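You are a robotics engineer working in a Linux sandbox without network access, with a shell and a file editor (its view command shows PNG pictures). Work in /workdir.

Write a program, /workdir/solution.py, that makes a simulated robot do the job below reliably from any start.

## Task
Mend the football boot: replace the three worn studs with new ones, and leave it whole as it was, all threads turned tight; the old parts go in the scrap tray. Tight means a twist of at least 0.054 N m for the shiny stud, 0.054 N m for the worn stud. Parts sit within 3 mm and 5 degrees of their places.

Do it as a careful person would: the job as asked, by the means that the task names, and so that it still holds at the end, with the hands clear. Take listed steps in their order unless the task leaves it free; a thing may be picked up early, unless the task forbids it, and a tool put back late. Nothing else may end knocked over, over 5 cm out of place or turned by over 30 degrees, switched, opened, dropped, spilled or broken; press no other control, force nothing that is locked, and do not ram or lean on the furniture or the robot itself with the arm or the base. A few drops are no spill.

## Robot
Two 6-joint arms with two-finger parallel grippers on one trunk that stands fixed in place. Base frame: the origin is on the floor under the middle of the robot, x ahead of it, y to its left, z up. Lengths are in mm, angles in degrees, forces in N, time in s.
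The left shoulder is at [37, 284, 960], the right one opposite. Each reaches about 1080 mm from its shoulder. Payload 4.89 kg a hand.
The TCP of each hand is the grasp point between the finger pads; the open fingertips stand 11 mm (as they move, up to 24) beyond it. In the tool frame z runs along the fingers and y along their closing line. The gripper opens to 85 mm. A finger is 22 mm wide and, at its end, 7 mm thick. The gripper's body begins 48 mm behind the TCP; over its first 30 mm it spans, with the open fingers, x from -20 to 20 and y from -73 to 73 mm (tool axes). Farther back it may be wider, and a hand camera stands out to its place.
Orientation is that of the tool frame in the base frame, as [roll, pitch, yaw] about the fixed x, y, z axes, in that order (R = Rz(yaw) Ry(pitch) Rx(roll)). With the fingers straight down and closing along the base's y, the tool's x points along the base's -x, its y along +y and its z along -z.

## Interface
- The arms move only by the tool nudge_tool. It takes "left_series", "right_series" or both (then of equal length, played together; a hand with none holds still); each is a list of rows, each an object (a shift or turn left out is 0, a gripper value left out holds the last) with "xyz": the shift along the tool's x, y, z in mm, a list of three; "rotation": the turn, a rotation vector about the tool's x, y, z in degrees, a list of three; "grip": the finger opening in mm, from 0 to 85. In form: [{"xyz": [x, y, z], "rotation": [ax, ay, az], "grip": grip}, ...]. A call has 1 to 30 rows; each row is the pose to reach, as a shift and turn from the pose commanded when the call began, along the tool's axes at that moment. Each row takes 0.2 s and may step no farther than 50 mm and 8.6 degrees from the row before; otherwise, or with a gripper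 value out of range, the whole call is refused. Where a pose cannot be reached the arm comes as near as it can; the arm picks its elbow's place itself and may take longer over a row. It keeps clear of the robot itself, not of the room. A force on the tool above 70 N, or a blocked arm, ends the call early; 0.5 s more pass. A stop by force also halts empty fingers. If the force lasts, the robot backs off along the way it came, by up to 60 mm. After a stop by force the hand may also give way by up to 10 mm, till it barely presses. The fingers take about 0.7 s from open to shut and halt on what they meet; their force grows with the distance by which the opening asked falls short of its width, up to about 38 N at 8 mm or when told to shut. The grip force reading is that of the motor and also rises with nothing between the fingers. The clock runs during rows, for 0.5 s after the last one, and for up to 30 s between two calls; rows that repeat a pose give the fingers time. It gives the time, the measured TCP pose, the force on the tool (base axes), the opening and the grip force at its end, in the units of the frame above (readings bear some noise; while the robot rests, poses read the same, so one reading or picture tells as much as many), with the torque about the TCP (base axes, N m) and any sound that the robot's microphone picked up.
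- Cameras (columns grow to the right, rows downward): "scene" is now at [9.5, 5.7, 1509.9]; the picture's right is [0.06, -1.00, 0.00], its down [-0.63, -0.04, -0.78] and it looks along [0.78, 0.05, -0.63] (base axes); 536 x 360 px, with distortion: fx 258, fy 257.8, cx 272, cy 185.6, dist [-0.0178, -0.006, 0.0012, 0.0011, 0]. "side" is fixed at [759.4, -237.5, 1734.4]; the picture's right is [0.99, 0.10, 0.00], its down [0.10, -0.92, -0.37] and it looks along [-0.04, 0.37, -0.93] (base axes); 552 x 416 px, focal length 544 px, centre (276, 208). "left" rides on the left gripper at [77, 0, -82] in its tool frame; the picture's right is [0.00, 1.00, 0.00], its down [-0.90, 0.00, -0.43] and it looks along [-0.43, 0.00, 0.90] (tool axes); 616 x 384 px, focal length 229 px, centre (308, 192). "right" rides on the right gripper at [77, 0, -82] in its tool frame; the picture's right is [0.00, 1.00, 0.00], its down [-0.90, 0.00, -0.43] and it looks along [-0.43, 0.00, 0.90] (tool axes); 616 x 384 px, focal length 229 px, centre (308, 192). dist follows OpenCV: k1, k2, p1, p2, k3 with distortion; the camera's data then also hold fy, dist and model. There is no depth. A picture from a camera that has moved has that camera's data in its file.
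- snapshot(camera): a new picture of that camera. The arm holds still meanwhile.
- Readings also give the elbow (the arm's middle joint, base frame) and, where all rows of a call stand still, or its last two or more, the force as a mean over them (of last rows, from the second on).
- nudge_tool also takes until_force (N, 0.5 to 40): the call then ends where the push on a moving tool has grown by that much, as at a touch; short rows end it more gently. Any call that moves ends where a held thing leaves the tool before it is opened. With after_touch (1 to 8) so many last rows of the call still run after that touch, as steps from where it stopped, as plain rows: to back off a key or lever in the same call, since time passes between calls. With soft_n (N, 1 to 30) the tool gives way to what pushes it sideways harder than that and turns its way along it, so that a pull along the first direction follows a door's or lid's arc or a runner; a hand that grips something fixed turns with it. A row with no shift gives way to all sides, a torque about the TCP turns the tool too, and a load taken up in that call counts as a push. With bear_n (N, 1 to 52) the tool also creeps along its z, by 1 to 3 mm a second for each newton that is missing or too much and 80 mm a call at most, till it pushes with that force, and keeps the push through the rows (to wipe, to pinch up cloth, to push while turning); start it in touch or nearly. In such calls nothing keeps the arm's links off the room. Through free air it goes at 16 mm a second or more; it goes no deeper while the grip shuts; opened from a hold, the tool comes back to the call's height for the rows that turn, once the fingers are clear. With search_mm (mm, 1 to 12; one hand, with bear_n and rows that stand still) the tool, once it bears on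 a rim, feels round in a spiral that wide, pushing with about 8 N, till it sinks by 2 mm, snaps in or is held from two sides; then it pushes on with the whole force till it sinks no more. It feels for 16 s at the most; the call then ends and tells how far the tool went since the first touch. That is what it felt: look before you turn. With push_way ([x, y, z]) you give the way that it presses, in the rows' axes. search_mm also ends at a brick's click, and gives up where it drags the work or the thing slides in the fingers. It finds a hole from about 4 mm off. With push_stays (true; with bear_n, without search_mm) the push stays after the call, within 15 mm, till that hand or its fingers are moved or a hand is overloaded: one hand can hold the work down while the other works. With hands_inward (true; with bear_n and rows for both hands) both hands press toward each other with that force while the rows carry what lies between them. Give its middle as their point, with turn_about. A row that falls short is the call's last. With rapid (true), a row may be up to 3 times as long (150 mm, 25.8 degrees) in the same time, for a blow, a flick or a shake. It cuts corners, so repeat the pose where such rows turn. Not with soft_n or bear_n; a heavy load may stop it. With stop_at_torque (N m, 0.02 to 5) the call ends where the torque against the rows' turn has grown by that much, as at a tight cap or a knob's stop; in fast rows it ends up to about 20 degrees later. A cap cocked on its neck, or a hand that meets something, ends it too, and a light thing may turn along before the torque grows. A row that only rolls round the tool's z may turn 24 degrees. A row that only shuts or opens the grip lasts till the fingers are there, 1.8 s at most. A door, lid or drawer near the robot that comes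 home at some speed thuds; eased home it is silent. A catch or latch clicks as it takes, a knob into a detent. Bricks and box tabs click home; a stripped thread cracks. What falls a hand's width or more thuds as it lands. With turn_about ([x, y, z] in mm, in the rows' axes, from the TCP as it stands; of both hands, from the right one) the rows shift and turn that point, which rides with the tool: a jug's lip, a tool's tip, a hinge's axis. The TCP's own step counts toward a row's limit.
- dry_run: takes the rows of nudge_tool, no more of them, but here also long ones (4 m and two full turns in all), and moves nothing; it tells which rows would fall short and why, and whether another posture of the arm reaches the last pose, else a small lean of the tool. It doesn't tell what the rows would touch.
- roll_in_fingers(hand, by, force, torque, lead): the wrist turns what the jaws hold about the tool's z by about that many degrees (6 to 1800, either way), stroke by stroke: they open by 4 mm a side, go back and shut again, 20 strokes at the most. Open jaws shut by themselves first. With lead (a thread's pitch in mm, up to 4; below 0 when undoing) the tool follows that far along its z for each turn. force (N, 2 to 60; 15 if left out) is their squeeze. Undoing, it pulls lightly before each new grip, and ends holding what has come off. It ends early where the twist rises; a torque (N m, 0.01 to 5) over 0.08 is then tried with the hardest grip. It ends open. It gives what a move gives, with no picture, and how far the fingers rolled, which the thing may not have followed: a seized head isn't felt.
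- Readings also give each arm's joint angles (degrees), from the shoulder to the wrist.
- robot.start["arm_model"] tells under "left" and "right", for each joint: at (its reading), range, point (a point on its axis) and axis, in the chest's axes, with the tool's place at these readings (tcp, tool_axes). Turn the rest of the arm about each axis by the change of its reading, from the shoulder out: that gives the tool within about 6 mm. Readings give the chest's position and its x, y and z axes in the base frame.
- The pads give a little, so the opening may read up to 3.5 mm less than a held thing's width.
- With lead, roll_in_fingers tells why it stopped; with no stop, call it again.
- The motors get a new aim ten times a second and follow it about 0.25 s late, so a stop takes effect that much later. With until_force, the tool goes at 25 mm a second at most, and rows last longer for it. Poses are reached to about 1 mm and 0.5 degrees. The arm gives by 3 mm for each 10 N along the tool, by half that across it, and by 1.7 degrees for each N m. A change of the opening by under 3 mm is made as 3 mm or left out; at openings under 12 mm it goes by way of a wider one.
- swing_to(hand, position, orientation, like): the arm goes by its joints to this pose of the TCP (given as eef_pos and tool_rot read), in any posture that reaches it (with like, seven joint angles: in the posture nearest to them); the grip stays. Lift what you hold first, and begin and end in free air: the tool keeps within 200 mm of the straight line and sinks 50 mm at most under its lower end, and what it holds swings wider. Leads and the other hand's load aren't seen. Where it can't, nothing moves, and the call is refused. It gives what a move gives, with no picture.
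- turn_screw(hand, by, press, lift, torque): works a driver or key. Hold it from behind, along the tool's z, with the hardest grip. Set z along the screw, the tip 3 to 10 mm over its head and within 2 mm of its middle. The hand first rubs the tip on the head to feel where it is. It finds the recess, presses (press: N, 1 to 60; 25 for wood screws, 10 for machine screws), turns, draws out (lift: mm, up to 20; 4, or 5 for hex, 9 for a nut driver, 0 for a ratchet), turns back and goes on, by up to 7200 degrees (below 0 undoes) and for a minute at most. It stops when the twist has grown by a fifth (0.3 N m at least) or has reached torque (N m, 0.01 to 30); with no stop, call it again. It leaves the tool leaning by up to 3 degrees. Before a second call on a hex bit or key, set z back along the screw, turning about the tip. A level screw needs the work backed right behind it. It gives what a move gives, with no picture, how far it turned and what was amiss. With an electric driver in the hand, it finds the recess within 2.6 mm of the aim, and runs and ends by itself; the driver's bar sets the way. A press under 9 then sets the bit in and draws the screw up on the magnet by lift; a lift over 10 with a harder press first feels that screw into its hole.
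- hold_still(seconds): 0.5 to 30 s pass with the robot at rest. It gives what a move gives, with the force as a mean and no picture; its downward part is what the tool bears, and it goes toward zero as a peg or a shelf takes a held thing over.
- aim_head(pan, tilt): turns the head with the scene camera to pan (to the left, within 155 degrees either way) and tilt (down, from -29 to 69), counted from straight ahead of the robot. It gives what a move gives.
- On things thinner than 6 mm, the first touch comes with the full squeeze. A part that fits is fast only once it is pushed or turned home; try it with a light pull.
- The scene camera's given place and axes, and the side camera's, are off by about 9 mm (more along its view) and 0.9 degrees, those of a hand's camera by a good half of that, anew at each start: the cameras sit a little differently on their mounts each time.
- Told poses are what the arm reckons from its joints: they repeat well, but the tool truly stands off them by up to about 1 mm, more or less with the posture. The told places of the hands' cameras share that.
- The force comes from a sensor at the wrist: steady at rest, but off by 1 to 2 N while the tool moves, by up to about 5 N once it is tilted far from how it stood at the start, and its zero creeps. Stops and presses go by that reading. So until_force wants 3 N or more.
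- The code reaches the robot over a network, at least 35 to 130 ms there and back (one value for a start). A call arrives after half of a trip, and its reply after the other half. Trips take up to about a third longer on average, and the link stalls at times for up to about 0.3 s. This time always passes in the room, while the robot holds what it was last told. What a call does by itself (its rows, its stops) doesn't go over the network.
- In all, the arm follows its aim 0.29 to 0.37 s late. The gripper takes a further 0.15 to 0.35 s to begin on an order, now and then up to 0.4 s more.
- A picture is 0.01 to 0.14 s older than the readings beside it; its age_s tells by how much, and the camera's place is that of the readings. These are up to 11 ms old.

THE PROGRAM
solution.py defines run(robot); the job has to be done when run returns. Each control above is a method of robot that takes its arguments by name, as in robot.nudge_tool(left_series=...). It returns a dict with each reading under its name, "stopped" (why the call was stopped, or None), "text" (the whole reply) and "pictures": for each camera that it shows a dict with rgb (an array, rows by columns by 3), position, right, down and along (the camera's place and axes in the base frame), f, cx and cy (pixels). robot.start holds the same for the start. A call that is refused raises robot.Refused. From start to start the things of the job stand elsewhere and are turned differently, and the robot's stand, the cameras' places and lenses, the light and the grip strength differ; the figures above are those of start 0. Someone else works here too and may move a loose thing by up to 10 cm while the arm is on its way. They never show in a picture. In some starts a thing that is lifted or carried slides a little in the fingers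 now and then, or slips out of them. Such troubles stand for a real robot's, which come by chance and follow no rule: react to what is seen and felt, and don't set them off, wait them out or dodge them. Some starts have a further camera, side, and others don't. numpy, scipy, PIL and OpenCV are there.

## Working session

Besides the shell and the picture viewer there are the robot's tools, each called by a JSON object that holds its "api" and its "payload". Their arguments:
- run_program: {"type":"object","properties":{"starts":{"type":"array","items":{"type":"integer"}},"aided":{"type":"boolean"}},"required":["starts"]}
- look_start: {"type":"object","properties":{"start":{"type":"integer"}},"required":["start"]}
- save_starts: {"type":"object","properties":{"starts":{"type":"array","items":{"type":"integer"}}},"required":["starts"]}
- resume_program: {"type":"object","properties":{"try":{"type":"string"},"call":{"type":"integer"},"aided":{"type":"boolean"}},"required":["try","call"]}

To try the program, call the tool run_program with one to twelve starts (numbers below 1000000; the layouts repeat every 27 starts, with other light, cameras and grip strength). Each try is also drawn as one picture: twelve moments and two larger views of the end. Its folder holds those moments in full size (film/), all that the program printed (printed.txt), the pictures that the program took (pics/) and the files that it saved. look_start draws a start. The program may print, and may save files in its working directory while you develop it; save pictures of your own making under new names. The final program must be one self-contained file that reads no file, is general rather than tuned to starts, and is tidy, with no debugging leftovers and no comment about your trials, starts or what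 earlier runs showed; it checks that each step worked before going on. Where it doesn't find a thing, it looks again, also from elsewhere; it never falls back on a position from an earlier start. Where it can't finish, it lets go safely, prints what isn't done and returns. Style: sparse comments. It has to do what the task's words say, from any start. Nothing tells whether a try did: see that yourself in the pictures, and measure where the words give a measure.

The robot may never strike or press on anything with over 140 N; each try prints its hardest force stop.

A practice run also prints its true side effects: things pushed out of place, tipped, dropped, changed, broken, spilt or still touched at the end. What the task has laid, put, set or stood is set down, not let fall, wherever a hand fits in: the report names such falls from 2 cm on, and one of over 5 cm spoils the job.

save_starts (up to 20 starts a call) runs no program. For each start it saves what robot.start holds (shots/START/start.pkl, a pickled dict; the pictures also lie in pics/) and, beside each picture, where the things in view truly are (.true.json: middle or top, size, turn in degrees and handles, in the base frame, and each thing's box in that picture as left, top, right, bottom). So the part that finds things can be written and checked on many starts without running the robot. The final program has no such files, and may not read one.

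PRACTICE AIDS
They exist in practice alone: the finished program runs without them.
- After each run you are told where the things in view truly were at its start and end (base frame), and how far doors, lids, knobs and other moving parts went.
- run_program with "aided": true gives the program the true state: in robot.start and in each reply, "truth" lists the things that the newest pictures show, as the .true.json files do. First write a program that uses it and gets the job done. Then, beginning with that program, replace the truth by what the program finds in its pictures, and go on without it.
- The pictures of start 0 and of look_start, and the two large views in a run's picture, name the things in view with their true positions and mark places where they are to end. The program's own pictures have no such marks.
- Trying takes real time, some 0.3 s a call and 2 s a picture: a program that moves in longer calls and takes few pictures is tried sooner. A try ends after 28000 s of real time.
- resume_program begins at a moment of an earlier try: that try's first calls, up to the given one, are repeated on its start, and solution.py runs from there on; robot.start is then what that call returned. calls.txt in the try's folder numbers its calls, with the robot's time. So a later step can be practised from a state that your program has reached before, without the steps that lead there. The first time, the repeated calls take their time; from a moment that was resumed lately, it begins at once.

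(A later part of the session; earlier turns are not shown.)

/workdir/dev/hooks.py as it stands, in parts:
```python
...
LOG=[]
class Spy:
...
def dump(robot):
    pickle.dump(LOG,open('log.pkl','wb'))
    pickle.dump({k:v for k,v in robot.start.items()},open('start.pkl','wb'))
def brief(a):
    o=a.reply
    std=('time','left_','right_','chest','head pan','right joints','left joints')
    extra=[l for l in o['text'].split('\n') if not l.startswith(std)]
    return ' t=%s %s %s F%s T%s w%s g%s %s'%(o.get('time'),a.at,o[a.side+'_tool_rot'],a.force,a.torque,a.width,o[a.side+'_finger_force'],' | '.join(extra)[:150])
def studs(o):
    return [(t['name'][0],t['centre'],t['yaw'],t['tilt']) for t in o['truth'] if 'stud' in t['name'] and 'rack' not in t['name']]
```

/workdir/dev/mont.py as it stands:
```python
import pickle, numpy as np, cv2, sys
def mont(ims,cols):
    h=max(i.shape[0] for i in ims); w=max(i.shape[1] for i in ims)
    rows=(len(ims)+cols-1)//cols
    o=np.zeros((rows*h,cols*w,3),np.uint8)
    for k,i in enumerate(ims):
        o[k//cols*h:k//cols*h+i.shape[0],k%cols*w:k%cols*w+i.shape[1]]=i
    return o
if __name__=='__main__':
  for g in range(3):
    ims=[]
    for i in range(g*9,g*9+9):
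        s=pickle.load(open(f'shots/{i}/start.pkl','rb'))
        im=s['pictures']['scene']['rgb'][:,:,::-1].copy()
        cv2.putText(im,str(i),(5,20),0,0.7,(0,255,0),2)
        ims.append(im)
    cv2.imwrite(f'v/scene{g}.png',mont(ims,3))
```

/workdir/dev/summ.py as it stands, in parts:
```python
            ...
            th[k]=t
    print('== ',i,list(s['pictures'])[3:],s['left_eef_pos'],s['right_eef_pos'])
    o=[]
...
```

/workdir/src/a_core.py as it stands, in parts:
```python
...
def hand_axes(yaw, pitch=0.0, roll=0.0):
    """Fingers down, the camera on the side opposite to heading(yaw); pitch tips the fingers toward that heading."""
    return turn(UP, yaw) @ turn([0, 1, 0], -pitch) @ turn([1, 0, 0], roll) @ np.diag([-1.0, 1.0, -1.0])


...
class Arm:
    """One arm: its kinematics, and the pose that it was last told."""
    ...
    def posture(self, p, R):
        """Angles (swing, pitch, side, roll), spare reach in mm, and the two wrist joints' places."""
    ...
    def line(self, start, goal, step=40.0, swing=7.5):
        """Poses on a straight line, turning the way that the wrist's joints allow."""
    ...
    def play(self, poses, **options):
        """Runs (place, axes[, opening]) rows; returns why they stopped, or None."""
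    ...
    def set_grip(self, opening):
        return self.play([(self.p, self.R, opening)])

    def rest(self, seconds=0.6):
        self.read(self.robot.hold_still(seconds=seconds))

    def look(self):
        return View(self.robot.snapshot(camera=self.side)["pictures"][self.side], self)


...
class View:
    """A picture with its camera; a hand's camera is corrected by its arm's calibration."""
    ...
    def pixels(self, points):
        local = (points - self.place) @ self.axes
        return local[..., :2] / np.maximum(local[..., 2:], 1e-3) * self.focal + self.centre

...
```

```bash
cd /workdir; cat > dev/data.py <<'E'
import pickle, numpy as np
def rundir(i):
    d='007' if i<12 else '008' if i<20 else '009'
    return f'/workdir/runs/{d}_start{i}'
def log(i): return pickle.load(open(rundir(i)+'/log.pkl','rb'))
def start(i): return pickle.load(open(rundir(i)+'/start.pkl','rb'))
def things(L):
    seen={}
    for l in L:
        for t in l['truth'] or []:
            c=t.get('centre',t.get('top'))
            if not any(k[0]==t['name'] and np.linalg.norm(np.subtract(k[1],c))<5 for k in seen): seen[(t['name'],tuple(c))]=t
    return list(seen.values())
E
python - <<'E'
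import sys; sys.path.insert(0,'dev')
from data import *
for i in range(27):
    T=things(log(i))
    boot=[t for t in T if t['name']=='football boot'][0]
    rack=[t for t in T if t['name']=='stud rack']
    b=np.array(boot['centre']); a=np.radians(boot['yaw']); B=np.array([[np.cos(a),np.sin(a)],[-np.sin(a),np.cos(a)]])
    f=lambda c:np.round(B@(np.array(c[:2])-b[:2])).astype(int).tolist()
    print(i,b[:2],boot['yaw'],'rack',f(rack[0]['centre']),rack[0]['yaw']-boot['yaw'],'|',' '.join(f"{f(t['centre'])},{t['centre'][2]:.0f},y{t['yaw']-boot['yaw']:.0f},t{t['tilt']}" for t in T if t['name']=='shiny stud' and t['centre'][2]<850))
E
```

```text
0 [818.  15.] 0.0 rack [0, -120] 0.0 | [8, -161],749,y-169,t90 [42, -158],749,y176,t90 [1, -71],751,y109,t113
1 [818. 115.] 0.0 rack [0, -120] 0.0 | [85, -131],749,y97,t90 [66, -71],749,y79,t90 [-86, -79],749,y125,t90
2 [818.  15.] 0.0 rack [0, -120] 0.0 | [-45, -120],768,y-90,t0 [69, -71],751,y66,t115 [45, -120],768,y-90,t0
3 [818. -35.] 0.0 rack [0, -120] 0.0 | [78, -155],749,y-38,t90 [-45, -159],749,y-38,t90 [57, -84],749,y168,t90
4 [818. -85.] 0.0 rack [0, -120] 0.0 | [-34, -162],749,y-54,t90 [85, -91],749,y94,t90 [83, -132],749,y-74,t90
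5 [818. -85.] 0.0 rack [0, -120] 0.0 | [-37, -160],749,y-176,t90 [-24, -79],749,y-116,t90 [34, -161],749,y-122,t90
6 [818.  15.] 0.0 rack [0, -120] 0.0 | [86, -156],749,y-50,t90 [0, -120],768,y-90,t0 [81, -88],749,y-27,t90
7 [818. -85.] 0.0 rack [3, -112] 5.0 | [-78, -147],749,y-32,t90 [60, -148],749,y-91,t90 [-28, -156],749,y-64,t90
8 [818.  15.] 0.0 rack [0, -120] 0.0 | [-85, -98],749,y100,t90 [63, -83],750,y-87,t105 [45, -120],768,y-90,t0
9 [818.  15.] 0.0 rack [0, -120] 0.0 | [-43, -158],749,y71,t90 [-88, -132],749,y-38,t90 [9, -81],749,y57,t90
10 [818.  15.] 0.0 rack [0, -108] 3.0 | [66, -141],752,y-84,t125 [-4, -164],749,y-68,t90 [-59, -152],749,y29,t90
11 [818. 115.] 0.0 rack [0, -120] 0.0 | [35, -157],750,y-61,t85 [9, -80],749,y43,t90 [83, -117],749,y-92,t90
12 [818. -35.] 0.0 rack [28, -113] -8.0 | [16, -171],748,y-170,t90 [-34, -142],749,y-162,t90 [51, -152],749,y159,t90
13 [818.  65.] 0.0 rack [0, -120] 0.0 | [19, -80],749,y79,t90 [-79, -138],751,y111,t112 [-70, -83],752,y102,t69
14 [818.  65.] 0.0 rack [17, -120] 0.0 | [-57, -154],749,y115,t90 [-29, -83],749,y176,t90 [21, -86],751,y5,t111
15 [818.  15.] 0.0 rack [-1, -114] -5.0 | [2, -160],749,y-4,t90 [-37, -149],749,y3,t90 [77, -158],749,y69,t90
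16 [ 801. -356.] -45.0 rack [-9, -118] -1.0 | [24, -72],749,y67,t90 [75, -157],749,y205,t90 [77, -100],750,y-24,t106
17 [818. -35.] 0.0 rack [0, -120] 0.0 | [-19, -160],749,y126,t90 [-87, -92],749,y30,t90 [44, -85],753,y92,t128
18 [818. 115.] 0.0 rack [0, -120] 0.0 | [-33, -158],749,y7,t90 [85, -117],749,y6,t90 [-67, -82],749,y87,t90
19 [819. 115.] 0.0 rack [-1, -120] 0.0 | [-71, -84],749,y127,t90 [-13, -84],749,y-171,t90 [33, -81],749,y-131,t90
20 [818.  15.] 0.0 rack [0, -120] 0.0 | [-10, -173],748,y-83,t90 [-56, -70],754,y102,t173 [34, -160],749,y-147,t90
21 [819. 115.] 0.0 rack [-1, -120] 0.0 | [-13, -158],749,y57,t90 [83, -143],749,y-149,t90 [-50, -84],751,y80,t75
22 [818.  15.] 0.0 rack [4, -119] 4.0 | [-38, -183],748,y26,t90 [91, -97],750,y9,t106 [-86, -104],749,y-78,t90
23 [818.  15.] 0.0 rack [0, -120] 0.0 | [-103, -144],749,y-120,t90 [0, -120],768,y-90,t0 [85, -134],749,y-154,t90
24 [818.  15.] 0.0 rack [-18, -120] -2.0 | [-63, -119],768,y-92,t0 [63, -151],749,y179,t90 [10, -161],749,y94,t90
25 [818. 115.] 0.0 rack [0, -120] 0.0 | [-77, -86],749,y29,t90 [33, -179],748,y-23,t90 [1, -163],749,y-67,t90
26 [818.  65.] 0.0 rack [-13, -107] -1.0 | [-58, -106],768,y-91,t0 [-87, -141],749,y107,t90 [68, -96],751,y-14,t92
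```

```bash
cd /workdir; cat > dev/e6.py <<'E'

def run(robot):
    robot = Spy(robot); a = Arm(robot,'right')
    def tr(tag):
        a.look(); print(tag,'   ',[s for s in studs(LOG[-1]) if s[0]=='w'][:1])
    def pose(az,z,xy=(716.4,-5.6)): return (np.array([*xy,z]), hand_axes(az))
    a.play(a.line((a.p,a.R),pose(169.3,934.6),step=10)+[pose(169.3,934.6)]); print('in',brief(a))
    print(a.posture(a.p,a.R))
    a.set_grip(26); tr('open')
    z=931.8; total=0
    a.play([pose(169.3,z)])
    def stroke(n,step):
        global z
    az=169.3
    for k in range(8):
        a.set_grip(10); print('grip',brief(a))
        n=15 if k<7 else 0
        if n==0: break
        a.play([pose(az-20*i,z-0.8*20*i/360) for i in range(1,n+1)]); z-=0.8*300/360; total+=300
        print('turn',total,brief(a)); tr('t')
        a.play([pose(az-300,z)+(26,)]+[pose(az-300+300*i/13,z) for i in range(1,14)]); print('back',brief(a))
    for i in range(1,100):
        p=pose(az-3*i,z-0.8*3*i/360)
        a.play([p]); t1=a.torque[2]; a.rest(1.0)
        print(total+3*i,t1,brief(a))
        if i%10==0 or abs(a.torque[2])>0.04: tr('s')
        if abs(a.torque[2])>0.9 or 'crack' in a.reply['text']: break
    tr('end')
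    dump(robot)
E
cat src/a_core.py dev/hooks.py dev/e6.py > solution.py; python - <<'E'
import sys; sys.path.insert(0,'dev'); sys.path.insert(0,'src')
from a_core import *
import data
class Rb: start=data.start(0)
a=Arm(Rb,'right'); print(a.hand,a.link,a.offset,a.upper,a.fore)
for az in (169.3,100,0,-130.7): print(a.posture(np.array([716,-6,930.]),hand_axes(az))[:2])
E
```

```text
242.11216 99.97525999999998 133.98254 425.0035015308943 391.93838486661076
(array([  22.29719814,    0.        ,    0.        , -147.00280186]), np.float64(119.66676164376315))
(array([ 22.29719814,   0.        ,   0.        , -77.70280186]), np.float64(119.66676164376315))
(array([22.29719814,  0.        ,  0.        , 22.29719814]), np.float64(119.66676164376315))
(array([ 22.29719814,   0.        ,   0.        , 152.99719814]), np.float64(119.66676164376315))
```

{"api": "resume_program", "payload": {"try": "004_start0", "call": 14, "aided": true}}

```text
start 0: the program ran to its end; ended at 544 s after 298 calls; force stops 0; side effects: worn0 is still touched; picture: runs/010_start0/film.png
truly, at the start (base frame, mm): shiny stud middle [826.0, -146.0, 749.0], turned -169.0 degrees; shiny stud middle [716.0, 35.0, 909.0], turned 0.0 degrees; shiny stud middle [831.0, -14.0, 909.0], turned 0.0 degrees; shiny stud middle [860.0, -143.0, 749.0], turned 176.0 degrees; shiny stud middle [819.0, -56.0, 751.0], turned 109.0 degrees; shiny stud middle [891.0, 41.0, 909.0], turned 0.0 degrees; worn stud middle [716.0, -6.0, 906.0], turned 0.0 degrees; worn stud middle [831.0, 44.0, 906.0], turned 0.0 degrees; worn stud middle [891.0, -13.0, 906.0], turned 0.0 degrees; scrap tray top [818.0, 155.0, 745.0], turned 0.0 degrees; navy cream jar middle [673.0, 263.0, 761.0],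 turned -90.0 degrees
truly, at the end (base frame, mm): shiny stud middle [826.0, -146.0, 749.0], turned -169.0 degrees; shiny stud middle [716.0, 35.0, 909.0], turned 0.0 degrees; shiny stud middle [831.0, -14.0, 909.0], turned 0.0 degrees; shiny stud middle [860.0, -143.0, 749.0], turned 176.0 degrees; shiny stud middle [817.0, -57.0, 750.0], turned 62.0 degrees; shiny stud middle [891.0, 41.0, 909.0], turned 0.0 degrees; worn stud middle [716.0, -6.0, 906.0], turned 141.0 degrees; worn stud middle [831.0, 44.0, 906.0], turned 0.0 degrees; worn stud middle [891.0, -13.0, 906.0], turned 0.0 degrees; scrap tray top [818.0, 155.0, 745.0], turned 0.0 degrees; football boot middle [818.0, 15.0, 822.0], turned 0.0 degrees; stud rack middle [818.0, -105.0, 751.0], turned 0.0 degrees; scrap tray middle [818.0, 155.0, 754.0], turned 0.0 degrees; black cream jar middle [752.0, -236.0, 769.0], turned 0.0 degrees; brown cream jar middle [674.0, -236.0, 769.0], turned 0.0 degrees; dauber brush middle [818.0, -233.0, 787.0], turned -90.0 degrees
.6 927.1] [-180.0, 0.2, 101.0] F[ 0.   0.1 -0.2] T[ 0.   -0.01  0.2 ] w16.8 g24.6 
s     [('w', [716.0, -6.0, 906.0], 138.0, 0)]
2352 0.19  t=504.1 [716.3  -5.6 927.1] [-179.9, 0.2, 97.5] F[-0.2  0.3 -0.4] T[-0.01 -0.02  0.13] w17.2 g23.7 
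s     [('w', [716.0, -6.0, 906.0], 138.0, 0)]
2355 0.24  t=506.8 [716.3  -5.6 927.1] [-179.8, 0.1, 94.6] F[ 0.2 -0.1 -0.1] T[0.08 0.04 0.15] w17.6 g25.1 
s     [('w', [716.0, -6.0, 906.0], 138.0, 0)]
2358 0.21  t=509.4 [716.3  -5.6 927.1] [-179.7, 0.0, 91.6] F[-0.2 -0.6  0.2] T[ 0.11 -0.04  0.15] w17.6 g24.7 
s     [('w', [716.0, -6.0, 906.0], 138.0, 0)]
2361 0.2  t=512.1 [716.3  -5.6 927.1] [-179.9, 0.0, 88.6] F[-0.3  0.   0.1] T[-0.01 -0.1   0.1 ] w18.0 g25.6 
s     [('w', [716.0, -6.0, 906.0], 138.0, 0)]
2364 0.18  t=514.8 [716.3  -5.5 927.1] [-179.9, 0.0, 85.4] F[-0.4  0.4 -0.4] T[-0.05 -0.04  0.13] w18.0 g25.8 
s     [('w', [716.0, -6.0, 906.0], 138.0, 0)]
2367 0.16  t=517.5 [716.3  -5.5 927.1] [-179.9, 0.0, 82.7] F[-0.8 -0.1  0.3] T[ 0.02 -0.1   0.08] w18.4 g26.8 
s     [('w', [716.0, -6.0, 906.0], 138.0, 0)]
2370 0.12  t=520.2 [716.3  -5.5 927.1] [-179.9, 0.0, 79.7] F[0.2 0.1 0. ] T[0.01 0.02 0.07] w18.4 g27.0 
s     [('w', [716.0, -6.0, 906.0], 138.0, 0)]
2373 0.1  t=522.9 [716.3  -5.5 927.1] [-179.9, 0.0, 76.6] F[-0.2 -0.2  0.1] T[ 0.03 -0.06  0.08] w18.4 g27.2 
s     [('w', [716.0, -6.0, 906.0], 138.0, 0)]
2376 0.09  t=525.6 [716.3  -5.5 927.1] [-179.9, 0.0, 73.4] F[-0.1  0.4  0. ] T[-0.07 -0.02  0.07] w18.4 g26.6 
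s     [('w', [716.0, -6.0, 906.0], 138.0, 0)]
2379 0.04  t=528.2 [716.3  -5.5 927.1] [-179.9, 0.0, 70.4] F[-0.3  0.2 -0.1] T[-0.02 -0.05  0.  ] w18.0 g26.8 
2382 0.01  t=530.8 [716.3  -5.5 927.1] [-179.9, 0.0, 67.5] F[-0.1  0.  -0.1] T[ 0.01 -0.05 -0.01] w18.0 g25.8 
2385 -0.01  t=533.4 [716.3  -5.5 927.1] [-179.9, 0.0, 64.3] F[-0.4 -0.2  0. ] T[ 0.02 -0.09 -0.03] w17.6 g25.1 
2388 -0.05  t=535.9 [716.3  -5.5 927.1] [180.0, -0.1, 61.4] F[-0.1 -0.2 -0.2] T[ 0.04 -0.03 -0.05] w17.6 g24.3 
s     [('w', [716.0, -6.0, 906.0], 138.0, 0)]
2391 -0.06  t=538.6 [716.4  -5.5 927.1] [-179.9, -0.1, 58.5] F[-0.5  0.1  0.2] T[-0.02 -0.07 -0.08] w17.2 g22.8 
s     [('w', [716.0, -6.0, 906.0], 138.0, 0)]
2394 -0.06  t=541.3 [716.4  -5.4 927.1] [-180.0, -0.1, 55.3] F[-0.5  0.1  0. ] T[ 0.01 -0.08 -0.09] w16.8 g21.0 
s     [('w', [716.0, -6.0, 906.0], 140.0, 0)]
2397 0.0  t=544.0 [716.4  -5.4 927.1] [-180.0, -0.1, 52.4] F[-0.1 -0.3 -0.2] T[ 0.02 -0.05 -0.04] w16.0 g19.8 
end     [('w', [716.0, -6.0, 906.0], 141.0, 0)]
```

```bash
cd /workdir; cut -c1-170 runs/010_start0/printed.txt | sed -n '1,34p;95,135p'
```

```text
in  t=203.5 [715.9  -5.9 934.9] [179.9, 0.2, -10.7] F[-0.4 -0.2  0.3] T[ 0.05 -0.06 -0.01] w16.0 g37.9 
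(array([  22.31355617,    0.        ,    0.        , -146.98644383]), np.float64(117.72052561256942), (array([ 716.4    ,   -5.6    , 1176.71216]), array([ 674.78072417, 
open     [('w', [716.0, -6.0, 911.0], 139.0, 0)]
grip  t=207.8 [716.2  -5.7 931.8] [180.0, 0.2, -10.7] F[-0.2 -0.4 -0.1] T[ 0.08 -0.07  0.01] w16.0 g21.7 
turn 300  t=211.6 [716.1  -5.9 931.4] [-179.9, 0.0, 49.5] F[-0.5 -0.4 -0.1] T[-0.03 -0.01  0.01] w16.0 g22.5 
t     [('w', [716.0, -6.0, 910.0], -160.0, 0)]
back  t=215.7 [716.   -5.9 931.4] [179.9, 0.2, -10.5] F[ 0.   0.  -0.1] T[ 0.01 -0.01 -0.01] w26.0 g0.0 
grip  t=217.9 [716.1  -5.6 931.5] [179.9, 0.2, -10.6] F[ 0.1  0.  -0.1] T[ 0.03 -0.01  0.  ] w16.0 g22.0 
turn 600  t=221.7 [716.   -5.9 930.6] [-180.0, 0.0, 49.2] F[-0.9  0.3  0. ] T[-0.02 -0.11  0.02] w16.0 g22.5 
t     [('w', [716.0, -6.0, 909.0], -100.0, 0)]
back  t=225.7 [716.   -5.7 931. ] [180.0, -0.1, -10.4] F[-0.1 -0.2  0. ] T[ 0.05 -0.01 -0.01] w26.0 g0.0 
grip  t=228.1 [715.9  -5.7 931.1] [-179.9, -0.1, -10.5] F[0.  0.  2.6] T[-0.01  0.01 -0.01] w16.0 g22.5 
turn 900  t=231.8 [716.1  -5.9 930.4] [-179.8, 0.0, 49.1] F[ 0.1 -0.5  3.1] T[ 0.04 -0.07  0.  ] w16.0 g22.5 
t     [('w', [716.0, -6.0, 909.0], -41.0, 0)]
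back  t=235.7 [716.   -5.4 930.1] [179.9, -0.1, -10.4] F[-0.1 -0.1 -0.2] T[ 0.03 -0.04  0.  ] w26.0 g0.1 
grip  t=237.0 [715.9  -5.7 930. ] [179.9, -0.1, -10.5] F[-0.2 -0.2 -0.2] T[-0.01 -0.04 -0.01] w16.0 g24.4 
turn 1200  t=240.8 [716.1  -6.1 929.3] [180.0, 0.2, 49.2] F[-0.4 -1.1 -0.1] T[ 0.04 -0.07 -0.01] w16.0 g24.9 
t     [('w', [716.0, -6.0, 908.0], 20.0, 0)]
back  t=244.8 [716.2  -5.6 929.3] [180.0, 0.1, -10.7] F[-0.1  0.2 -0.3] T[-0.01 -0.02 -0.01] w26.0 g0.0 
grip  t=247.0 [716.2  -5.9 929.3] [179.9, 0.1, -10.7] F[-0.1  0.4  0. ] T[-0.06 -0.02 -0.02] w16.0 g23.0 
turn 1500  t=250.7 [716.1  -5.8 928.7] [-180.0, 0.0, 49.3] F[-0.3 -0.2  0.5] T[ 0.02 -0.05  0.  ] w16.0 g21.9 
t     [('w', [716.0, -6.0, 907.0], 80.0, 0)]
back  t=254.8 [716.1  -5.8 928.4] [179.8, 0.1, -10.7] F[-0.2  0.1 -0.3] T[ 0.   -0.04  0.  ] w26.0 g0.0 
grip  t=257.0 [716.1  -5.6 928.5] [179.8, 0.1, -10.8] F[-0.3 -0.1 -0.1] T[ 0.03 -0.05  0.  ] w16.0 g22.5 
turn 1800  t=260.7 [716.1  -5.9 927.8] [179.9, -0.2, 49.3] F[ 0.  -0.3 -0.1] T[0.04 0.01 0.  ] w16.0 g22.6 
t     [('w', [716.0, -6.0, 907.0], 140.0, 0)]
back  t=265.0 [716.1  -5.8 927.8] [180.0, 0.0, -10.4] F[ 0.  -0.4  0. ] T[ 0.07  0.01 -0.01] w26.0 g0.1 
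grip  t=266.9 [716.1  -5.8 927.9] [180.0, 0.0, -10.4] F[0.1 0.  0.1] T[ 0.    0.03 -0.02] w16.0 g22.3 
turn 2100  t=270.7 [716.3  -5.7 927.2] [-179.8, 0.0, 49.5] F[-0.3  0.2  0.2] T[-0.03 -0.05 -0.01] w16.0 g22.4 
t     [('w', [716.0, -6.0, 906.0], -160.0, 0)]
back  t=274.8 [716.4  -5.6 927.1] [-180.0, 0.2, -10.4] F[-0.4 -0.1  0.5] T[ 0.02 -0.08  0.  ] w26.0 g0.1 
grip  t=276.8 [716.4  -5.7 927.2] [179.9, 0.2, -10.5] F[-0.3 -0.1  0.5] T[ 0.01 -0.06 -0.01] w16.0 g22.1 
2103 0.01  t=279.4 [716.4  -5.7 927.2] [179.9, 0.2, -13.6] F[-0.1 -0.5  0.2] T[ 0.07 -0.02  0.  ] w16.0 g22.1 
2106 0.0  t=281.9 [716.4  -5.7 927.2] [179.9, 0.2, -16.4] F[-0.5 -0.1  0.2] T[ 0.03 -0.09 -0.01] w16.0 g22.0 
2226 0.27  t=388.4 [716.4  -5.5 927.1] [-179.9, 0.1, -136.1] F[-0.6 -0.3  0.3] T[ 0.06 -0.09  0.19] w16.4 g23.1 
s     [('w', [716.0, -6.0, 906.0], 138.0, 0)]
2229 0.28  t=391.1 [716.4  -5.5 927.1] [-179.9, 0.0, -139.1] F[-0.5 -0.7 -0.2] T[ 0.02 -0.03  0.27] w16.8 g24.3 
s     [('w', [716.0, -6.0, 906.0], 137.0, 0)]
2232 0.17  t=394.5 [716.5  -5.5 927.1] [180.0, 0.1, -142.5] F[-0.1 -0.4  0.1] T[ 0.09 -0.02  0.17] w17.2 g23.4 
s     [('w', [716.0, -6.0, 906.0], 138.0, 0)]
2235 0.23  t=397.2 [716.5  -5.5 927.1] [179.9, 0.1, -145.5] F[ 0.1 -0.3  0.2] T[ 0.07 -0.01  0.18] w17.6 g23.7 
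s     [('w', [716.0, -6.0, 906.0], 138.0, 0)]
2238 0.2  t=399.9 [716.5  -5.6 927.1] [179.8, 0.2, -148.3] F[-0.2 -0.2 -0.1] T[ 0.02 -0.04  0.13] w17.6 g24.7 
s     [('w', [716.0, -6.0, 906.0], 138.0, 0)]
2241 0.2  t=402.6 [716.5  -5.4 927.1] [-179.8, 0.1, -151.3] F[-0.7 -0.1 -0.2] T[-0.06 -0.11  0.1 ] w18.0 g25.7 
s     [('w', [716.0, -6.0, 906.0], 138.0, 0)]
2244 0.15  t=405.3 [716.6  -5.4 927.1] [-179.7, 0.1, -154.2] F[-0.2 -0.2 -0.1] T[ 0.01 -0.08  0.1 ] w18.0 g26.2 
s     [('w', [716.0, -6.0, 906.0], 138.0, 0)]
2247 0.14  t=408.0 [716.5  -5.6 927.1] [180.0, -0.2, -157.5] F[-0.7 -0.2 -0.4] T[-0.07 -0.13  0.04] w18.4 g26.6 
2250 0.14  t=410.5 [716.5  -5.6 927. ] [-180.0, -0.2, -160.5] F[-0.3 -0.3 -0.2] T[ 0.06 -0.07  0.1 ] w18.4 g26.7 
s     [('w', [716.0, -6.0, 906.0], 138.0, 0)]
2253 0.09  t=413.2 [716.5  -5.6 927. ] [-179.9, -0.2, -163.6] F[-0.1  0.1 -0.2] T[-0.04 -0.06  0.05] w18.4 g26.9 
s     [('w', [716.0, -6.0, 906.0], 138.0, 0)]
2256 0.08  t=415.9 [716.5  -5.6 927.1] [-179.8, -0.2, -166.5] F[-0.2 -0.1 -0.1] T[-0.04 -0.07  0.  ] w18.4 g26.9 
2259 0.05  t=418.5 [716.5  -5.6 927.1] [-179.8, -0.2, -169.7] F[-0.4 -0.3 -0.4] T[ 0.06 -0.06  0.02] w18.0 g26.2 
2262 0.01  t=421.0 [716.6  -5.6 927.1] [-179.8, -0.2, -172.4] F[-0.1 -0.4 -0.1] T[ 0.05 -0.03 -0.01] w18.0 g25.9 
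2265 -0.03  t=423.6 [716.6  -5.6 927.1] [-179.8, -0.2, -175.6] F[-0.1 -0.1  0. ] T[ 0.   -0.01 -0.03] w18.0 g25.7 
2268 -0.04  t=426.2 [716.6  -5.6 927.1] [-179.9, -0.2, -178.6] F[-0.1 -0.9 -0.1] T[ 0.14 -0.01 -0.05] w17.6 g23.8 
s     [('w', [716.0, -6.0, 906.0], 138.0, 0)]
2271 -0.05  t=428.9 [716.5  -5.7 927.1] [-180.0, -0.3, 178.4] F[-0.2 -0.3  0.1] T[ 0.05  0.04 -0.11] w17.2 g23.3 
s     [('w', [716.0, -6.0, 906.0], 138.0, 0)]
2274 -0.07  t=431.5 [716.5  -5.6 927.1] [-179.9, -0.2, 175.3] F[-0.3  0.1  0.2] T[-0.01 -0.09 -0.08] w16.8 g21.5 
s     [('w', [716.0, -6.0, 906.0], 139.0, 0)]
2277 0.02  t=434.2 [716.5  -5.7 927.1] [-179.8, -0.1, 172.4] F[-0.2 -0.3 -0.4] T[-0.01 -0.05 -0.04] w16.0 g19.4 
2280 0.05  t=437.6 [716.4  -5.6 927.1] [-179.8, -0.1, 169.6] F[-0.6  0.1 -0.1] T[-0.01 -0.08  0.02] w16.0 g22.2 
s     [('w', [716.0, -6.0, 906.0], 140.0, 0)]
2283 0.16  t=440.3 [716.4  -5.6 927.1] [-179.8, -0.1, 166.7] F[-0.3 -0.3 -0.5] T[0.05 0.01 0.12] w16.0 g21.8 
s     [('w', [716.0, -6.0, 906.0], 138.0, 0)]
2286 0.29  t=443.0 [716.4  -5.7 927.1] [-179.8, -0.1, 163.9] F[ 0.   0.1 -0.6] T[-0.02 -0.03  0.18] w16.4 g22.7 
s     [('w', [716.0, -6.0, 906.0], 138.0, 0)]
2289 0.27  t=445.7 [716.4  -5.7 927.1] [-179.8, -0.1, 160.9] F[-0.1 -0.5 -0.5] T[ 0.07 -0.03  0.24] w16.8 g24.2 
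s     [('w', [716.0, -6.0, 906.0], 137.0, 0)]
2292 0.23  t=449.2 [716.4  -5.7 927.1] [-179.9, -0.1, 157.6] F[ 0.  -0.3  0.4] T[ 0.03 -0.03  0.2 ] w17.2 g23.3 
s     [('w', [716.0, -6.0, 906.0], 138.0, 0)]
2295 0.23  t=451.9 [716.4  -5.7 927.1] [-179.9, -0.1, 154.7] F[-0.1 -0.3 -0.2] T[ 0.04 -0.02  0.19] w17.6 g24.4 
```

```bash
cd /workdir; cut -c1-140 runs/010_start0/printed.txt | sed -n '56,96p'; grep -i -c crack runs/010_start0/printed.txt
```

```text
2163 0.16  t=331.0 [716.3  -5.8 927.1] [-179.9, -0.1, -73.4] F[-0.3  0.1  0.3] T[ 0.   -0.07  0.13] w16.0 g22.0 
s     [('w', [716.0, -6.0, 906.0], 138.0, 0)]
2166 0.3  t=333.7 [716.2  -5.8 927.1] [180.0, 0.0, -76.2] F[ 0.1 -0.3 -0.2] T[0.06 0.04 0.22] w16.4 g23.3 
s     [('w', [716.0, -6.0, 906.0], 138.0, 0)]
2169 0.27  t=336.4 [716.2  -5.8 927.1] [180.0, -0.1, -79.2] F[-0.3 -0.5 -0.1] T[ 0.07 -0.06  0.23] w16.8 g24.5 
s     [('w', [716.0, -6.0, 906.0], 137.0, 0)]
2172 0.18  t=339.8 [716.2  -5.7 927.1] [-180.0, 0.0, -82.3] F[-0.1 -0.1 -0.2] T[ 0.   -0.01  0.16] w17.2 g23.1 
s     [('w', [716.0, -6.0, 906.0], 138.0, 0)]
2175 0.24  t=342.5 [716.2  -5.7 927.1] [-179.9, -0.1, -85.2] F[-0.6 -0.5  0.1] T[ 0.08 -0.08  0.19] w17.6 g24.1 
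s     [('w', [716.0, -6.0, 906.0], 138.0, 0)]
2178 0.21  t=345.1 [716.2  -5.7 927.1] [180.0, 0.0, -88.2] F[-0.1 -0.4  0.4] T[ 0.08 -0.01  0.17] w17.6 g24.8 
s     [('w', [716.0, -6.0, 906.0], 138.0, 0)]
2181 0.2  t=347.8 [716.3  -5.7 927.1] [179.9, 0.0, -91.3] F[ 0.6 -0.2  0. ] T[0.08 0.1  0.12] w18.0 g25.8 
s     [('w', [716.0, -6.0, 906.0], 138.0, 0)]
2184 0.19  t=350.5 [716.3  -5.6 927.1] [179.9, 0.0, -94.5] F[-0.3  0.   0. ] T[ 0.01 -0.05  0.17] w18.0 g26.2 
s     [('w', [716.0, -6.0, 906.0], 138.0, 0)]
2187 0.15  t=353.2 [716.3  -5.6 927.1] [179.9, 0.0, -97.4] F[-0.4 -0.2  0.3] T[ 0.04 -0.08  0.13] w18.4 g26.4 
s     [('w', [716.0, -6.0, 906.0], 138.0, 0)]
2190 0.13  t=355.9 [716.3  -5.6 927.1] [179.9, 0.0, -100.3] F[ 0.1 -0.4 -0.1] T[0.06 0.   0.11] w18.4 g26.7 
s     [('w', [716.0, -6.0, 906.0], 138.0, 0)]
2193 0.1  t=358.6 [716.3  -5.6 927. ] [179.7, 0.1, -103.6] F[ 0.2 -0.2  0. ] T[0.07 0.03 0.01] w18.4 g27.4 
2196 0.07  t=361.1 [716.4  -5.6 927. ] [179.6, 0.1, -106.4] F[ 0.2 -0.4  0. ] T[ 0.09  0.03 -0.01] w18.4 g26.9 
2199 0.03  t=363.7 [716.3  -5.5 927. ] [179.8, 0.2, -109.7] F[ 0.  -0.1  0.1] T[ 0.08  0.01 -0.05] w18.0 g26.9 
s     [('w', [716.0, -6.0, 906.0], 138.0, 0)]
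2202 0.02  t=366.4 [716.3  -5.6 927.1] [-180.0, 0.1, -112.7] F[-0.7 -0.7  0. ] T[ 0.01 -0.12 -0.07] w18.0 g25.2 
s     [('w', [716.0, -6.0, 906.0], 138.0, 0)]
2205 -0.01  t=369.1 [716.3  -5.6 927.1] [-180.0, 0.1, -115.5] F[-0.5  0.2 -0.3] T[ 0.03 -0.07 -0.04] w18.0 g24.9 
2208 -0.03  t=371.6 [716.3  -5.6 927.1] [179.9, 0.1, -118.9] F[-0.4 -0.3  0.1] T[ 0.09 -0.04 -0.11] w17.6 g24.2 
s     [('w', [716.0, -6.0, 906.0], 138.0, 0)]
2211 -0.06  t=374.3 [716.3  -5.6 927.1] [180.0, 0.1, -121.8] F[-0.3 -0.2  0. ] T[ 0.02  0.01 -0.1 ] w17.2 g22.4 
s     [('w', [716.0, -6.0, 906.0], 139.0, 0)]
2214 -0.08  t=377.0 [716.3  -5.5 927.1] [-180.0, 0.1, -124.8] F[ 0.2  0.2 -0.4] T[ 0.    0.01 -0.1 ] w16.8 g21.4 
s     [('w', [716.0, -6.0, 906.0], 139.0, 0)]
2217 -0.01  t=379.7 [716.3  -5.5 927.1] [-179.9, 0.2, -127.7] F[-0.4  0.2  0.2] T[-0.01 -0.12 -0.08] w16.0 g19.2 
s     [('w', [716.0, -6.0, 906.0], 141.0, 0)]
2220 0.05  t=383.0 [716.3  -5.5 927.1] [-179.9, 0.2, -130.3] F[0.1 0.  0.5] T[ 0.01 -0.02  0.05] w16.0 g22.7 
s     [('w', [716.0, -6.0, 906.0], 140.0, 0)]
2223 0.16  t=385.7 [716.4  -5.5 927.1] [-179.8, 0.2, -133.3] F[-0.3 -0.1  0.3] T[-0.02 -0.09  0.09] w16.0 g22.5 
s     [('w', [716.0, -6.0, 906.0], 138.0, 0)]
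2226 0.27  t=388.4 [716.4  -5.5 927.1] [-179.9, 0.1, -136.1] F[-0.6 -0.3  0.3] T[ 0.06 -0.09  0.19] w16.4 g23.1 
s     [('w', [716.0, -6.0, 906.0], 138.0, 0)]
0
```

```bash
cd /workdir; cut -c1-140 runs/010_start0/printed.txt | sed -n '40,57p'; sed -n '1,400p' runs/010_start0/calls.txt | awk '$2>315 && $2<335'
```

```text
2124 0.0  t=297.3 [716.4  -5.8 927.1] [179.9, 0.2, -34.5] F[ 0.  -0.3 -0.1] T[ 0.04  0.01 -0.01] w16.0 g22.2 
2127 -0.01  t=299.9 [716.4  -5.8 927.1] [179.9, 0.2, -37.7] F[0.  0.  0.2] T[ 0.   -0.01 -0.01] w16.0 g21.7 
2130 0.01  t=302.4 [716.4  -5.8 927.1] [179.9, 0.2, -40.4] F[ 0.1 -0.4  0.1] T[0.04 0.01 0.  ] w16.0 g22.1 
s     [('w', [716.0, -6.0, 906.0], 170.0, 0)]
2133 0.03  t=305.1 [716.4  -5.8 927.1] [-180.0, 0.2, -43.7] F[ 0.  -0.1  0.2] T[ 0.02 -0.01  0.01] w16.0 g22.4 
2136 0.01  t=307.7 [716.4  -5.8 927.1] [180.0, 0.2, -46.5] F[ 0.1  0.1 -0.2] T[-0.02 -0.01  0.01] w16.0 g22.5 
2139 0.03  t=310.2 [716.4  -5.9 927.1] [180.0, 0.2, -49.7] F[-0.5 -0.2  0.1] T[ 0.02 -0.05  0.03] w16.0 g22.4 
2142 0.03  t=312.8 [716.4  -5.9 927.1] [-180.0, 0.2, -52.6] F[-0.1 -0.3  0. ] T[ 0.03 -0.01  0.01] w16.0 g21.9 
2145 0.06  t=315.4 [716.3  -5.9 927.1] [-179.9, 0.2, -55.5] F[ 0.  -0.5 -0.1] T[ 0.07 -0.01  0.03] w16.0 g22.3 
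2148 0.08  t=317.9 [716.3  -5.9 927.1] [-179.9, 0.2, -58.3] F[-0.7  0.   0.2] T[-0.03 -0.08  0.03] w16.0 g22.0 
2151 0.07  t=320.5 [716.3  -5.9 927.1] [-179.9, 0.1, -61.5] F[-0.1  0.1  0.2] T[-0.06 -0.06  0.02] w16.0 g22.9 
2154 0.08  t=323.0 [716.3  -5.9 927.1] [-179.9, -0.1, -64.7] F[-0.6  0.   0. ] T[-0.05 -0.11  0.05] w16.0 g21.9 
s     [('w', [716.0, -6.0, 906.0], 146.0, 0)]
2157 0.08  t=325.7 [716.3  -5.8 927.1] [-179.9, -0.1, -67.4] F[-0.6  0.2  0.4] T[ 0.01 -0.05  0.  ] w16.0 g22.4 
2160 0.09  t=328.3 [716.3  -5.8 927.1] [-179.9, -0.1, -70.4] F[-0.2  0.1 -0.1] T[-0.03  0.01  0.07] w16.0 g22.3 
s     [('w', [716.0, -6.0, 906.0], 140.0, 0)]
2163 0.16  t=331.0 [716.3  -5.8 927.1] [-179.9, -0.1, -73.4] F[-0.3  0.1  0.3] T[ 0.   -0.07  0.13] w16.0 g22.0 
s     [('w', [716.0, -6.0, 906.0], 138.0, 0)]
78 315.4 s hold_still
79 316.3 s nudge_tool
80 317.9 s hold_still
81 318.9 s nudge_tool
82 320.5 s hold_still
83 321.4 s nudge_tool
84 323.0 s hold_still
85 323.1 s snapshot
86 324.1 s nudge_tool
87 325.7 s hold_still
88 326.7 s nudge_tool
89 328.3 s hold_still
90 328.4 s snapshot
91 329.4 s nudge_tool
92 331.0 s hold_still
93 331.1 s snapshot
94 332.0 s nudge_tool
95 333.7 s hold_still
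96 333.8 s snapshot
97 334.7 s nudge_tool
```

```bash
cd /workdir; cat > dev/e7.py <<'E'

def run(robot):
    robot = Spy(robot); a = Arm(robot,'right')
    def tr(tag):
        a.look(); print(tag,'   ',[s for s in studs(LOG[-1]) if s[1][2]>880])
    def pose(az,z,xy): return (np.array([*xy,z]), hand_axes(az))
    az=-73.4; xy=a.p[:2].copy(); z=a.p[2]
    a.set_grip(0); a.rest(1); print(brief(a))
    for i in range(1,8):
        a.play([pose(az-1.5*i,z,xy)]); t1=a.torque[2]; a.rest(1.0)
        print(i,t1,brief(a))
    a.set_grip(26); tr('end')
    for xy,sgn,z in [((831,-14),-1,927.8),((716,35),-1,927.8),((831,44),1,927.8)]:
        up=(a.p+[0,0,35],a.R); a.play(a.line((a.p,a.R),up))
        a.play(a.line(up,pose(0,z+35,xy))+[pose(0,z,xy)]*2)
        a.set_grip(10); a.rest(1); print('grip',brief(a))
        for i in range(1,4 if sgn<0 else 9):
            a.play([pose(sgn*(1.5 if sgn<0 else 4)*i,z,xy)]); t1=a.torque[2]; a.rest(1.0); print(i,t1,brief(a))
        a.set_grip(26); tr('end')
    dump(robot)
E
cat src/a_core.py dev/hooks.py dev/e7.py > solution.py
```

```text
(no output)
```

{"api": "resume_program", "payload": {"try": "010_start0", "call": 92, "aided": true}}

```text
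start 0: the program crashed; ended at 334 s after 3 calls; force stops 0; side effects: worn0 is still touched; picture: runs/011_start0/film.png
truly, at the start (base frame, mm): shiny stud middle [826.0, -146.0, 749.0], turned -169.0 degrees; shiny stud middle [716.0, 35.0, 909.0], turned 0.0 degrees; shiny stud middle [831.0, -14.0, 909.0], turned 0.0 degrees; shiny stud middle [860.0, -143.0, 749.0], turned 176.0 degrees; shiny stud middle [819.0, -56.0, 751.0], turned 109.0 degrees; shiny stud middle [891.0, 41.0, 909.0], turned 0.0 degrees; worn stud middle [716.0, -6.0, 906.0], turned 0.0 degrees; worn stud middle [831.0, 44.0, 906.0], turned 0.0 degrees; worn stud middle [891.0, -13.0, 906.0], turned 0.0 degrees; scrap tray top [818.0, 155.0, 745.0], turned 0.0 degrees; navy cream jar middle [673.0, 263.0, 761.0], turned -90.0 degrees
truly, at the end (base frame, mm): shiny stud middle [826.0, -146.0, 749.0], turned -169.0 degrees; shiny stud middle [716.0, 35.0, 909.0], turned 0.0 degrees; shiny stud middle [831.0, -14.0, 909.0], turned 0.0 degrees; shiny stud middle [860.0, -143.0, 749.0], turned 176.0 degrees; shiny stud middle [818.0, -56.0, 750.0], turned 91.0 degrees; shiny stud middle [891.0, 41.0, 909.0], turned 0.0 degrees; worn stud middle [716.0, -6.0, 906.0], turned 138.0 degrees; worn stud middle [831.0, 44.0, 906.0], turned 0.0 degrees; worn stud middle [891.0, -13.0, 906.0], turned 0.0 degrees; scrap tray top [818.0, 155.0, 745.0], turned 0.0 degrees; football boot middle [818.0, 15.0, 822.0], turned 0.0 degrees; stud rack middle [818.0, -105.0, 751.0], turned 0.0 degrees; scrap tray middle [818.0, 155.0, 754.0], turned 0.0 degrees; black cream jar middle [752.0, -236.0, 769.0], turned 0.0 degrees; brown cream jar middle [674.0, -236.0, 769.0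], turned 0.0 degrees; dauber brush middle [818.0, -233.0, 787.0], turned -90.0 degrees
 t=334.2 [716.3  -6.  927. ] [-179.9, -0.1, -73.2] F[-0.2 -0.3  0. ] T[ 0.04 -0.04  0.11] w16.0 g37.9 
Traceback (most recent call last):
  File "solution.py", line 209, in run
    a.play([pose(az-1.5*i,z,xy)]); t1=a.torque[2]; a.rest(1.0)
    ~~~~~~^^^^^^^^^^^^^^^^^^^^^^^
  File "solution.py", line 124, in play
    self.read(self.robot.nudge_tool(**{self.side + "_series": rows}, **options))
              ~~~~~~~~~~~~~~~~~~~~~^^^^^^^^^^^^^^^^^^^^^^^^^^^^^^^^^^^^^^^^^^^^
  File "solution.py", line 183, in g
    o=f(**k)
Refused: row 1 steps farther than a row can; nothing moved
```

```bash
cd /workdir; sed -i 's/az=-73.4;/az=106.6;/' dev/e7.py; cat src/a_core.py dev/hooks.py dev/e7.py > solution.py
```

```text
(no output)
```

{"api": "resume_program", "payload": {"try": "010_start0", "call": 92, "aided": true}}

```text
start 0: the program ran to its end; ended at 413 s after 64 calls; force stops 0; side effects: none; picture: runs/012_start0/film.png
truly, at the start (base frame, mm): shiny stud middle [826.0, -146.0, 749.0], turned -169.0 degrees; shiny stud middle [716.0, 35.0, 909.0], turned 0.0 degrees; shiny stud middle [831.0, -14.0, 909.0], turned 0.0 degrees; shiny stud middle [860.0, -143.0, 749.0], turned 176.0 degrees; shiny stud middle [819.0, -56.0, 751.0], turned 109.0 degrees; shiny stud middle [891.0, 41.0, 909.0], turned 0.0 degrees; worn stud middle [716.0, -6.0, 906.0], turned 0.0 degrees; worn stud middle [831.0, 44.0, 906.0], turned 0.0 degrees; worn stud middle [891.0, -13.0, 906.0], turned 0.0 degrees; scrap tray top [818.0, 155.0, 745.0], turned 0.0 degrees; navy cream jar middle [673.0, 263.0, 761.0], turned -90.0 degrees
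truly, at the end (base frame, mm): shiny stud middle [826.0, -146.0, 749.0], turned -169.0 degrees; shiny stud middle [716.0, 35.0, 909.0], turned 0.0 degrees; shiny stud middle [831.0, -14.0, 909.0], turned 0.0 degrees; shiny stud middle [860.0, -143.0, 749.0], turned 176.0 degrees; shiny stud middle [818.0, -56.0, 750.0], turned 86.0 degrees; shiny stud middle [891.0, 41.0, 909.0], turned 0.0 degrees; worn stud middle [716.0, -6.0, 906.0], turned 138.0 degrees; worn stud middle [831.0, 44.0, 906.0], turned 0.0 degrees; worn stud middle [891.0, -13.0, 906.0], turned 0.0 degrees; scrap tray top [818.0, 155.0, 745.0], turned 0.0 degrees; football boot middle [818.0, 15.0, 822.0], turned 0.0 degrees; scrap tray middle [818.0, 155.0, 754.0], turned 0.0 degrees; stud rack middle [818.0, -105.0, 751.0], turned 0.0 degrees; suede brush middle [783.0, 263.0, 760.0], turned -2.0 degrees; lace box middle [910.0, 263.0, 753.0], turned 2.0 degrees; navy cream jar middle [673.0, 263.0, 761.0], turned -90.0 degrees
] [179.9, 0.0, 179.8] F[-0.1 -0.1  0.2] T[ 0.01 -0.02  0.  ] w18.4 g32.4 
1 0.14  t=363.8 [830.3 -14.4 927.7] [179.8, 0.0, 178.4] F[-0.2 -0.5 -0.1] T[0.09 0.   0.09] w18.4 g33.1 
2 0.12  t=366.4 [830.3 -14.4 927.7] [179.8, 0.0, 177.0] F[-0.2 -0.4 -0.2] T[ 0.06 -0.03  0.09] w18.4 g32.7 
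3 0.1  t=368.9 [830.3 -14.4 927.7] [179.7, 0.0, 175.6] F[-0.4 -0.1  0.1] T[ 0.04 -0.05  0.06] w18.4 g32.4 
end     [('s', [716.0, 35.0, 909.0], 0.0, 0), ('s', [831.0, -14.0, 909.0], 0.0, 0), ('s', [891.0, 41.0, 909.0], 0.0, 0), ('w', [716.0, -6.0, 906.0], 138.0, 0), ('w', [831.0, 44.0, 906.0], 0.0, 0), ('w', [891.0, -13.0, 906.0], 0.0, 0)]
grip  t=376.2 [715.6  35.2 928.4] [179.8, -0.1, 179.6] F[-0.1 -0.2  3. ] T[-0.04 -0.04  0.  ] w18.4 g32.8 
1 0.15  t=378.8 [715.6  35.3 928.4] [179.8, 0.0, 178.5] F[-0.1 -0.3  2.9] T[ 0.   -0.04  0.1 ] w18.4 g33.1 
2 0.13  t=381.4 [715.6  35.3 928.4] [179.8, 0.0, 177.2] F[-0.3  0.   3.2] T[-0.04 -0.07  0.11] w18.4 g32.7 
3 0.11  t=383.9 [715.5  35.3 928.4] [179.8, 0.0, 175.5] F[-0.8  0.   0.4] T[ 0.03 -0.06  0.07] w18.4 g32.6 
end     [('s', [716.0, 35.0, 909.0], 0.0, 0), ('s', [831.0, -14.0, 909.0], 0.0, 0), ('s', [891.0, 41.0, 909.0], 0.0, 0), ('w', [716.0, -6.0, 906.0], 138.0, 0), ('w', [831.0, 44.0, 906.0], 0.0, 0), ('w', [891.0, -13.0, 906.0], 0.0, 0)]
grip  t=391.5 [820.5  42.5 962.5] [179.8, 0.2, 179.6] F[-0.4  0.1  0. ] T[-0.02 -0.06 -0.02] w10.0 g0.0 
1 -0.01  t=394.0 [819.7  42.5 962.4] [179.9, 0.2, -176.6] F[ 0.1 -0.3  0. ] T[ 0.06  0.   -0.02] w10.0 g0.1 
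2 -0.02  t=396.6 [820.3  42.7 962.1] [179.8, 0.2, -172.6] F[-0.3 -0.1 -0.3] T[ 0.02 -0.06  0.  ] w10.0 g0.0 
3 0.0  t=399.2 [820.3  42.7 962. ] [179.8, 0.2, -168.6] F[-0.4 -0.5  0.1] T[ 0.07 -0.08  0.  ] w10.0 g0.0 
4 0.0  t=401.7 [820.2  42.7 961.9] [179.9, 0.2, -164.7] F[-0.5 -0.6  0.1] T[ 0.09 -0.07  0.  ] w10.0 g0.1 
5 0.0  t=404.3 [820.2  42.7 961.7] [179.9, 0.2, -160.8] F[ 0.  -0.4 -0.6] T[ 0.05 -0.01  0.  ] w10.0 g0.0 
6 -0.01  t=406.9 [820.2  42.6 961.7] [179.9, 0.2, -156.6] F[-0.2 -0.3 -0.1] T[ 0.05 -0.05 -0.01] w10.0 g0.1 
7 0.01  t=409.4 [820.2  42.6 961.7] [179.9, 0.2, -152.7] F[-0.1 -0.2 -0.1] T[ 0.02 -0.04  0.  ] w10.0 g0.0 
8 -0.01  t=412.0 [820.2  42.6 961.6] [179.9, 0.2, -148.6] F[-0.4 -0.3 -0.1] T[ 0.02 -0.08 -0.02] w10.0 g0.1 
end     [('s', [716.0, 35.0, 909.0], 0.0, 0), ('s', [831.0, -14.0, 909.0], 0.0, 0), ('s', [891.0, 41.0, 909.0], 0.0, 0), ('w', [716.0, -6.0, 906.0], 138.0, 0), ('w', [831.0, 44.0, 906.0], 0.0, 0), ('w', [891.0, -13.0, 906.0], 0.0, 0)]
```

```bash
cd /workdir; cut -c1-190 runs/012_start0/printed.txt | head -14;  grep -c -i crack runs/012_start0/printed.txt
```

```text
 t=334.1 [716.3  -6.  927. ] [-179.9, -0.1, -73.2] F[-0.1 -0.1 -0.2] T[ 0.01 -0.02  0.09] w16.0 g37.9 
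1 0.31  t=336.7 [716.5  -6.  927.1] [179.8, -0.1, -74.8] F[ 0.3 -0.1 -0.1] T[ 0.   -0.11  0.23] w16.4 g37.6 
2 0.4  t=339.3 [716.4  -6.  927.1] [179.8, -0.1, -76.1] F[ 0.1 -0.2  0. ] T[0.02 0.   0.29] w16.4 g37.6 
3 0.48  t=341.8 [716.4  -5.9 927.1] [179.9, -0.2, -77.5] F[-0.1  0.1 -0.1] T[-0.02 -0.02  0.4 ] w16.4 g37.7 
4 0.41  t=344.4 [716.4  -6.  927.1] [180.0, 0.3, -78.8] F[ 0.2 -0.4 -0.2] T[0.03 0.03 0.39] w16.8 g37.5 
5 0.41  t=347.0 [716.3  -5.9 927.1] [180.0, 0.3, -80.3] F[-0.2  0.2 -0.4] T[-0.02 -0.04  0.37] w16.8 g37.6 
6 0.38  t=349.5 [716.4  -5.8 927.1] [179.9, 0.3, -82.1] F[0.1 0.4 0.1] T[0.01 0.03 0.25] w17.2 g37.7 
7 0.38  t=352.1 [716.4  -5.8 927.1] [179.8, 0.4, -83.6] F[ 0.6 -0.2  0.1] T[0.1  0.11 0.29] w17.2 g37.6 
end     [('s', [716.0, 35.0, 909.0], 0.0, 0), ('s', [831.0, -14.0, 909.0], 0.0, 0), ('s', [891.0, 41.0, 909.0], 0.0, 0), ('w', [716.0, -6.0, 906.0], 138.0, 0), ('w', [831.0, 44.0, 906.0], 0.
grip  t=361.2 [830.3 -14.4 927.7] [179.9, 0.0, 179.8] F[-0.1 -0.1  0.2] T[ 0.01 -0.02  0.  ] w18.4 g32.4 
1 0.14  t=363.8 [830.3 -14.4 927.7] [179.8, 0.0, 178.4] F[-0.2 -0.5 -0.1] T[0.09 0.   0.09] w18.4 g33.1 
2 0.12  t=366.4 [830.3 -14.4 927.7] [179.8, 0.0, 177.0] F[-0.2 -0.4 -0.2] T[ 0.06 -0.03  0.09] w18.4 g32.7 
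3 0.1  t=368.9 [830.3 -14.4 927.7] [179.7, 0.0, 175.6] F[-0.4 -0.1  0.1] T[ 0.04 -0.05  0.06] w18.4 g32.4 
end     [('s', [716.0, 35.0, 909.0], 0.0, 0), ('s', [831.0, -14.0, 909.0], 0.0, 0), ('s', [891.0, 41.0, 909.0], 0.0, 0), ('w', [716.0, -6.0, 906.0], 138.0, 0), ('w', [831.0, 44.0, 906.0], 0.
0
```

```bash
cd /workdir; cat > dev/handfig.py <<'E'
import sys; sys.path.insert(0,'dev'); sys.path.insert(0,'src')
from a_core import *
import data
L=data.log(0)
from mont import mont
ims=[]
for l in L[15:19]:
    v=View(l['pic']); s=l['state']
    p=np.array(s['right_eef_pos']); R=Rotation.from_euler('xyz',s['right_tool_rot'],degrees=True).as_matrix()
    # rectified picture in the tool plane that faces the camera
    d=R.T@(v.place-p); ax=0 if abs(d[1])>abs(d[0]) else 1
    u,w=np.meshgrid(np.arange(-130,130,1/3),np.arange(-240,40,1/3))
    P=np.zeros(u.shape+(3,)); P[...,ax]=u; P[...,2]=w
    px=v.pixels(P@R.T+p).astype(np.float32)
    im=cv2.remap(v.rgb[:,:,::-1],px[...,0],px[...,1],cv2.INTER_CUBIC)
    im=(255*(im/255.)**0.5).astype(np.uint8)
    for k in range(-120,130,20):
        cv2.line(im,((k+130)*3,0),((k+130)*3,840),(0,160,0),1); cv2.putText(im,str(k),((k+130)*3,12),0,0.4,(0,0,255))
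    for k in range(-240,40,20):
        cv2.line(im,(0,(k+240)*3),(780,(k+240)*3),(0,160,0),1); cv2.putText(im,str(k),(0,(k+240)*3),0,0.4,(0,0,255))
    print(d,ax,s['right_width'])
    ims.append(im)
cv2.imwrite('v/m.png',mont(ims,2))
E
python dev/handfig.py
```

```text
[  1.7179011  306.37981699  -4.96352251] 0 85.2
[-306.28387932    0.62592014   -4.97026054] 1 85.2
[ -2.17842676 306.59429237  -4.69620508] 0 29.6
[-305.81704433    1.24215282   -4.83036814] 1 29.6
```

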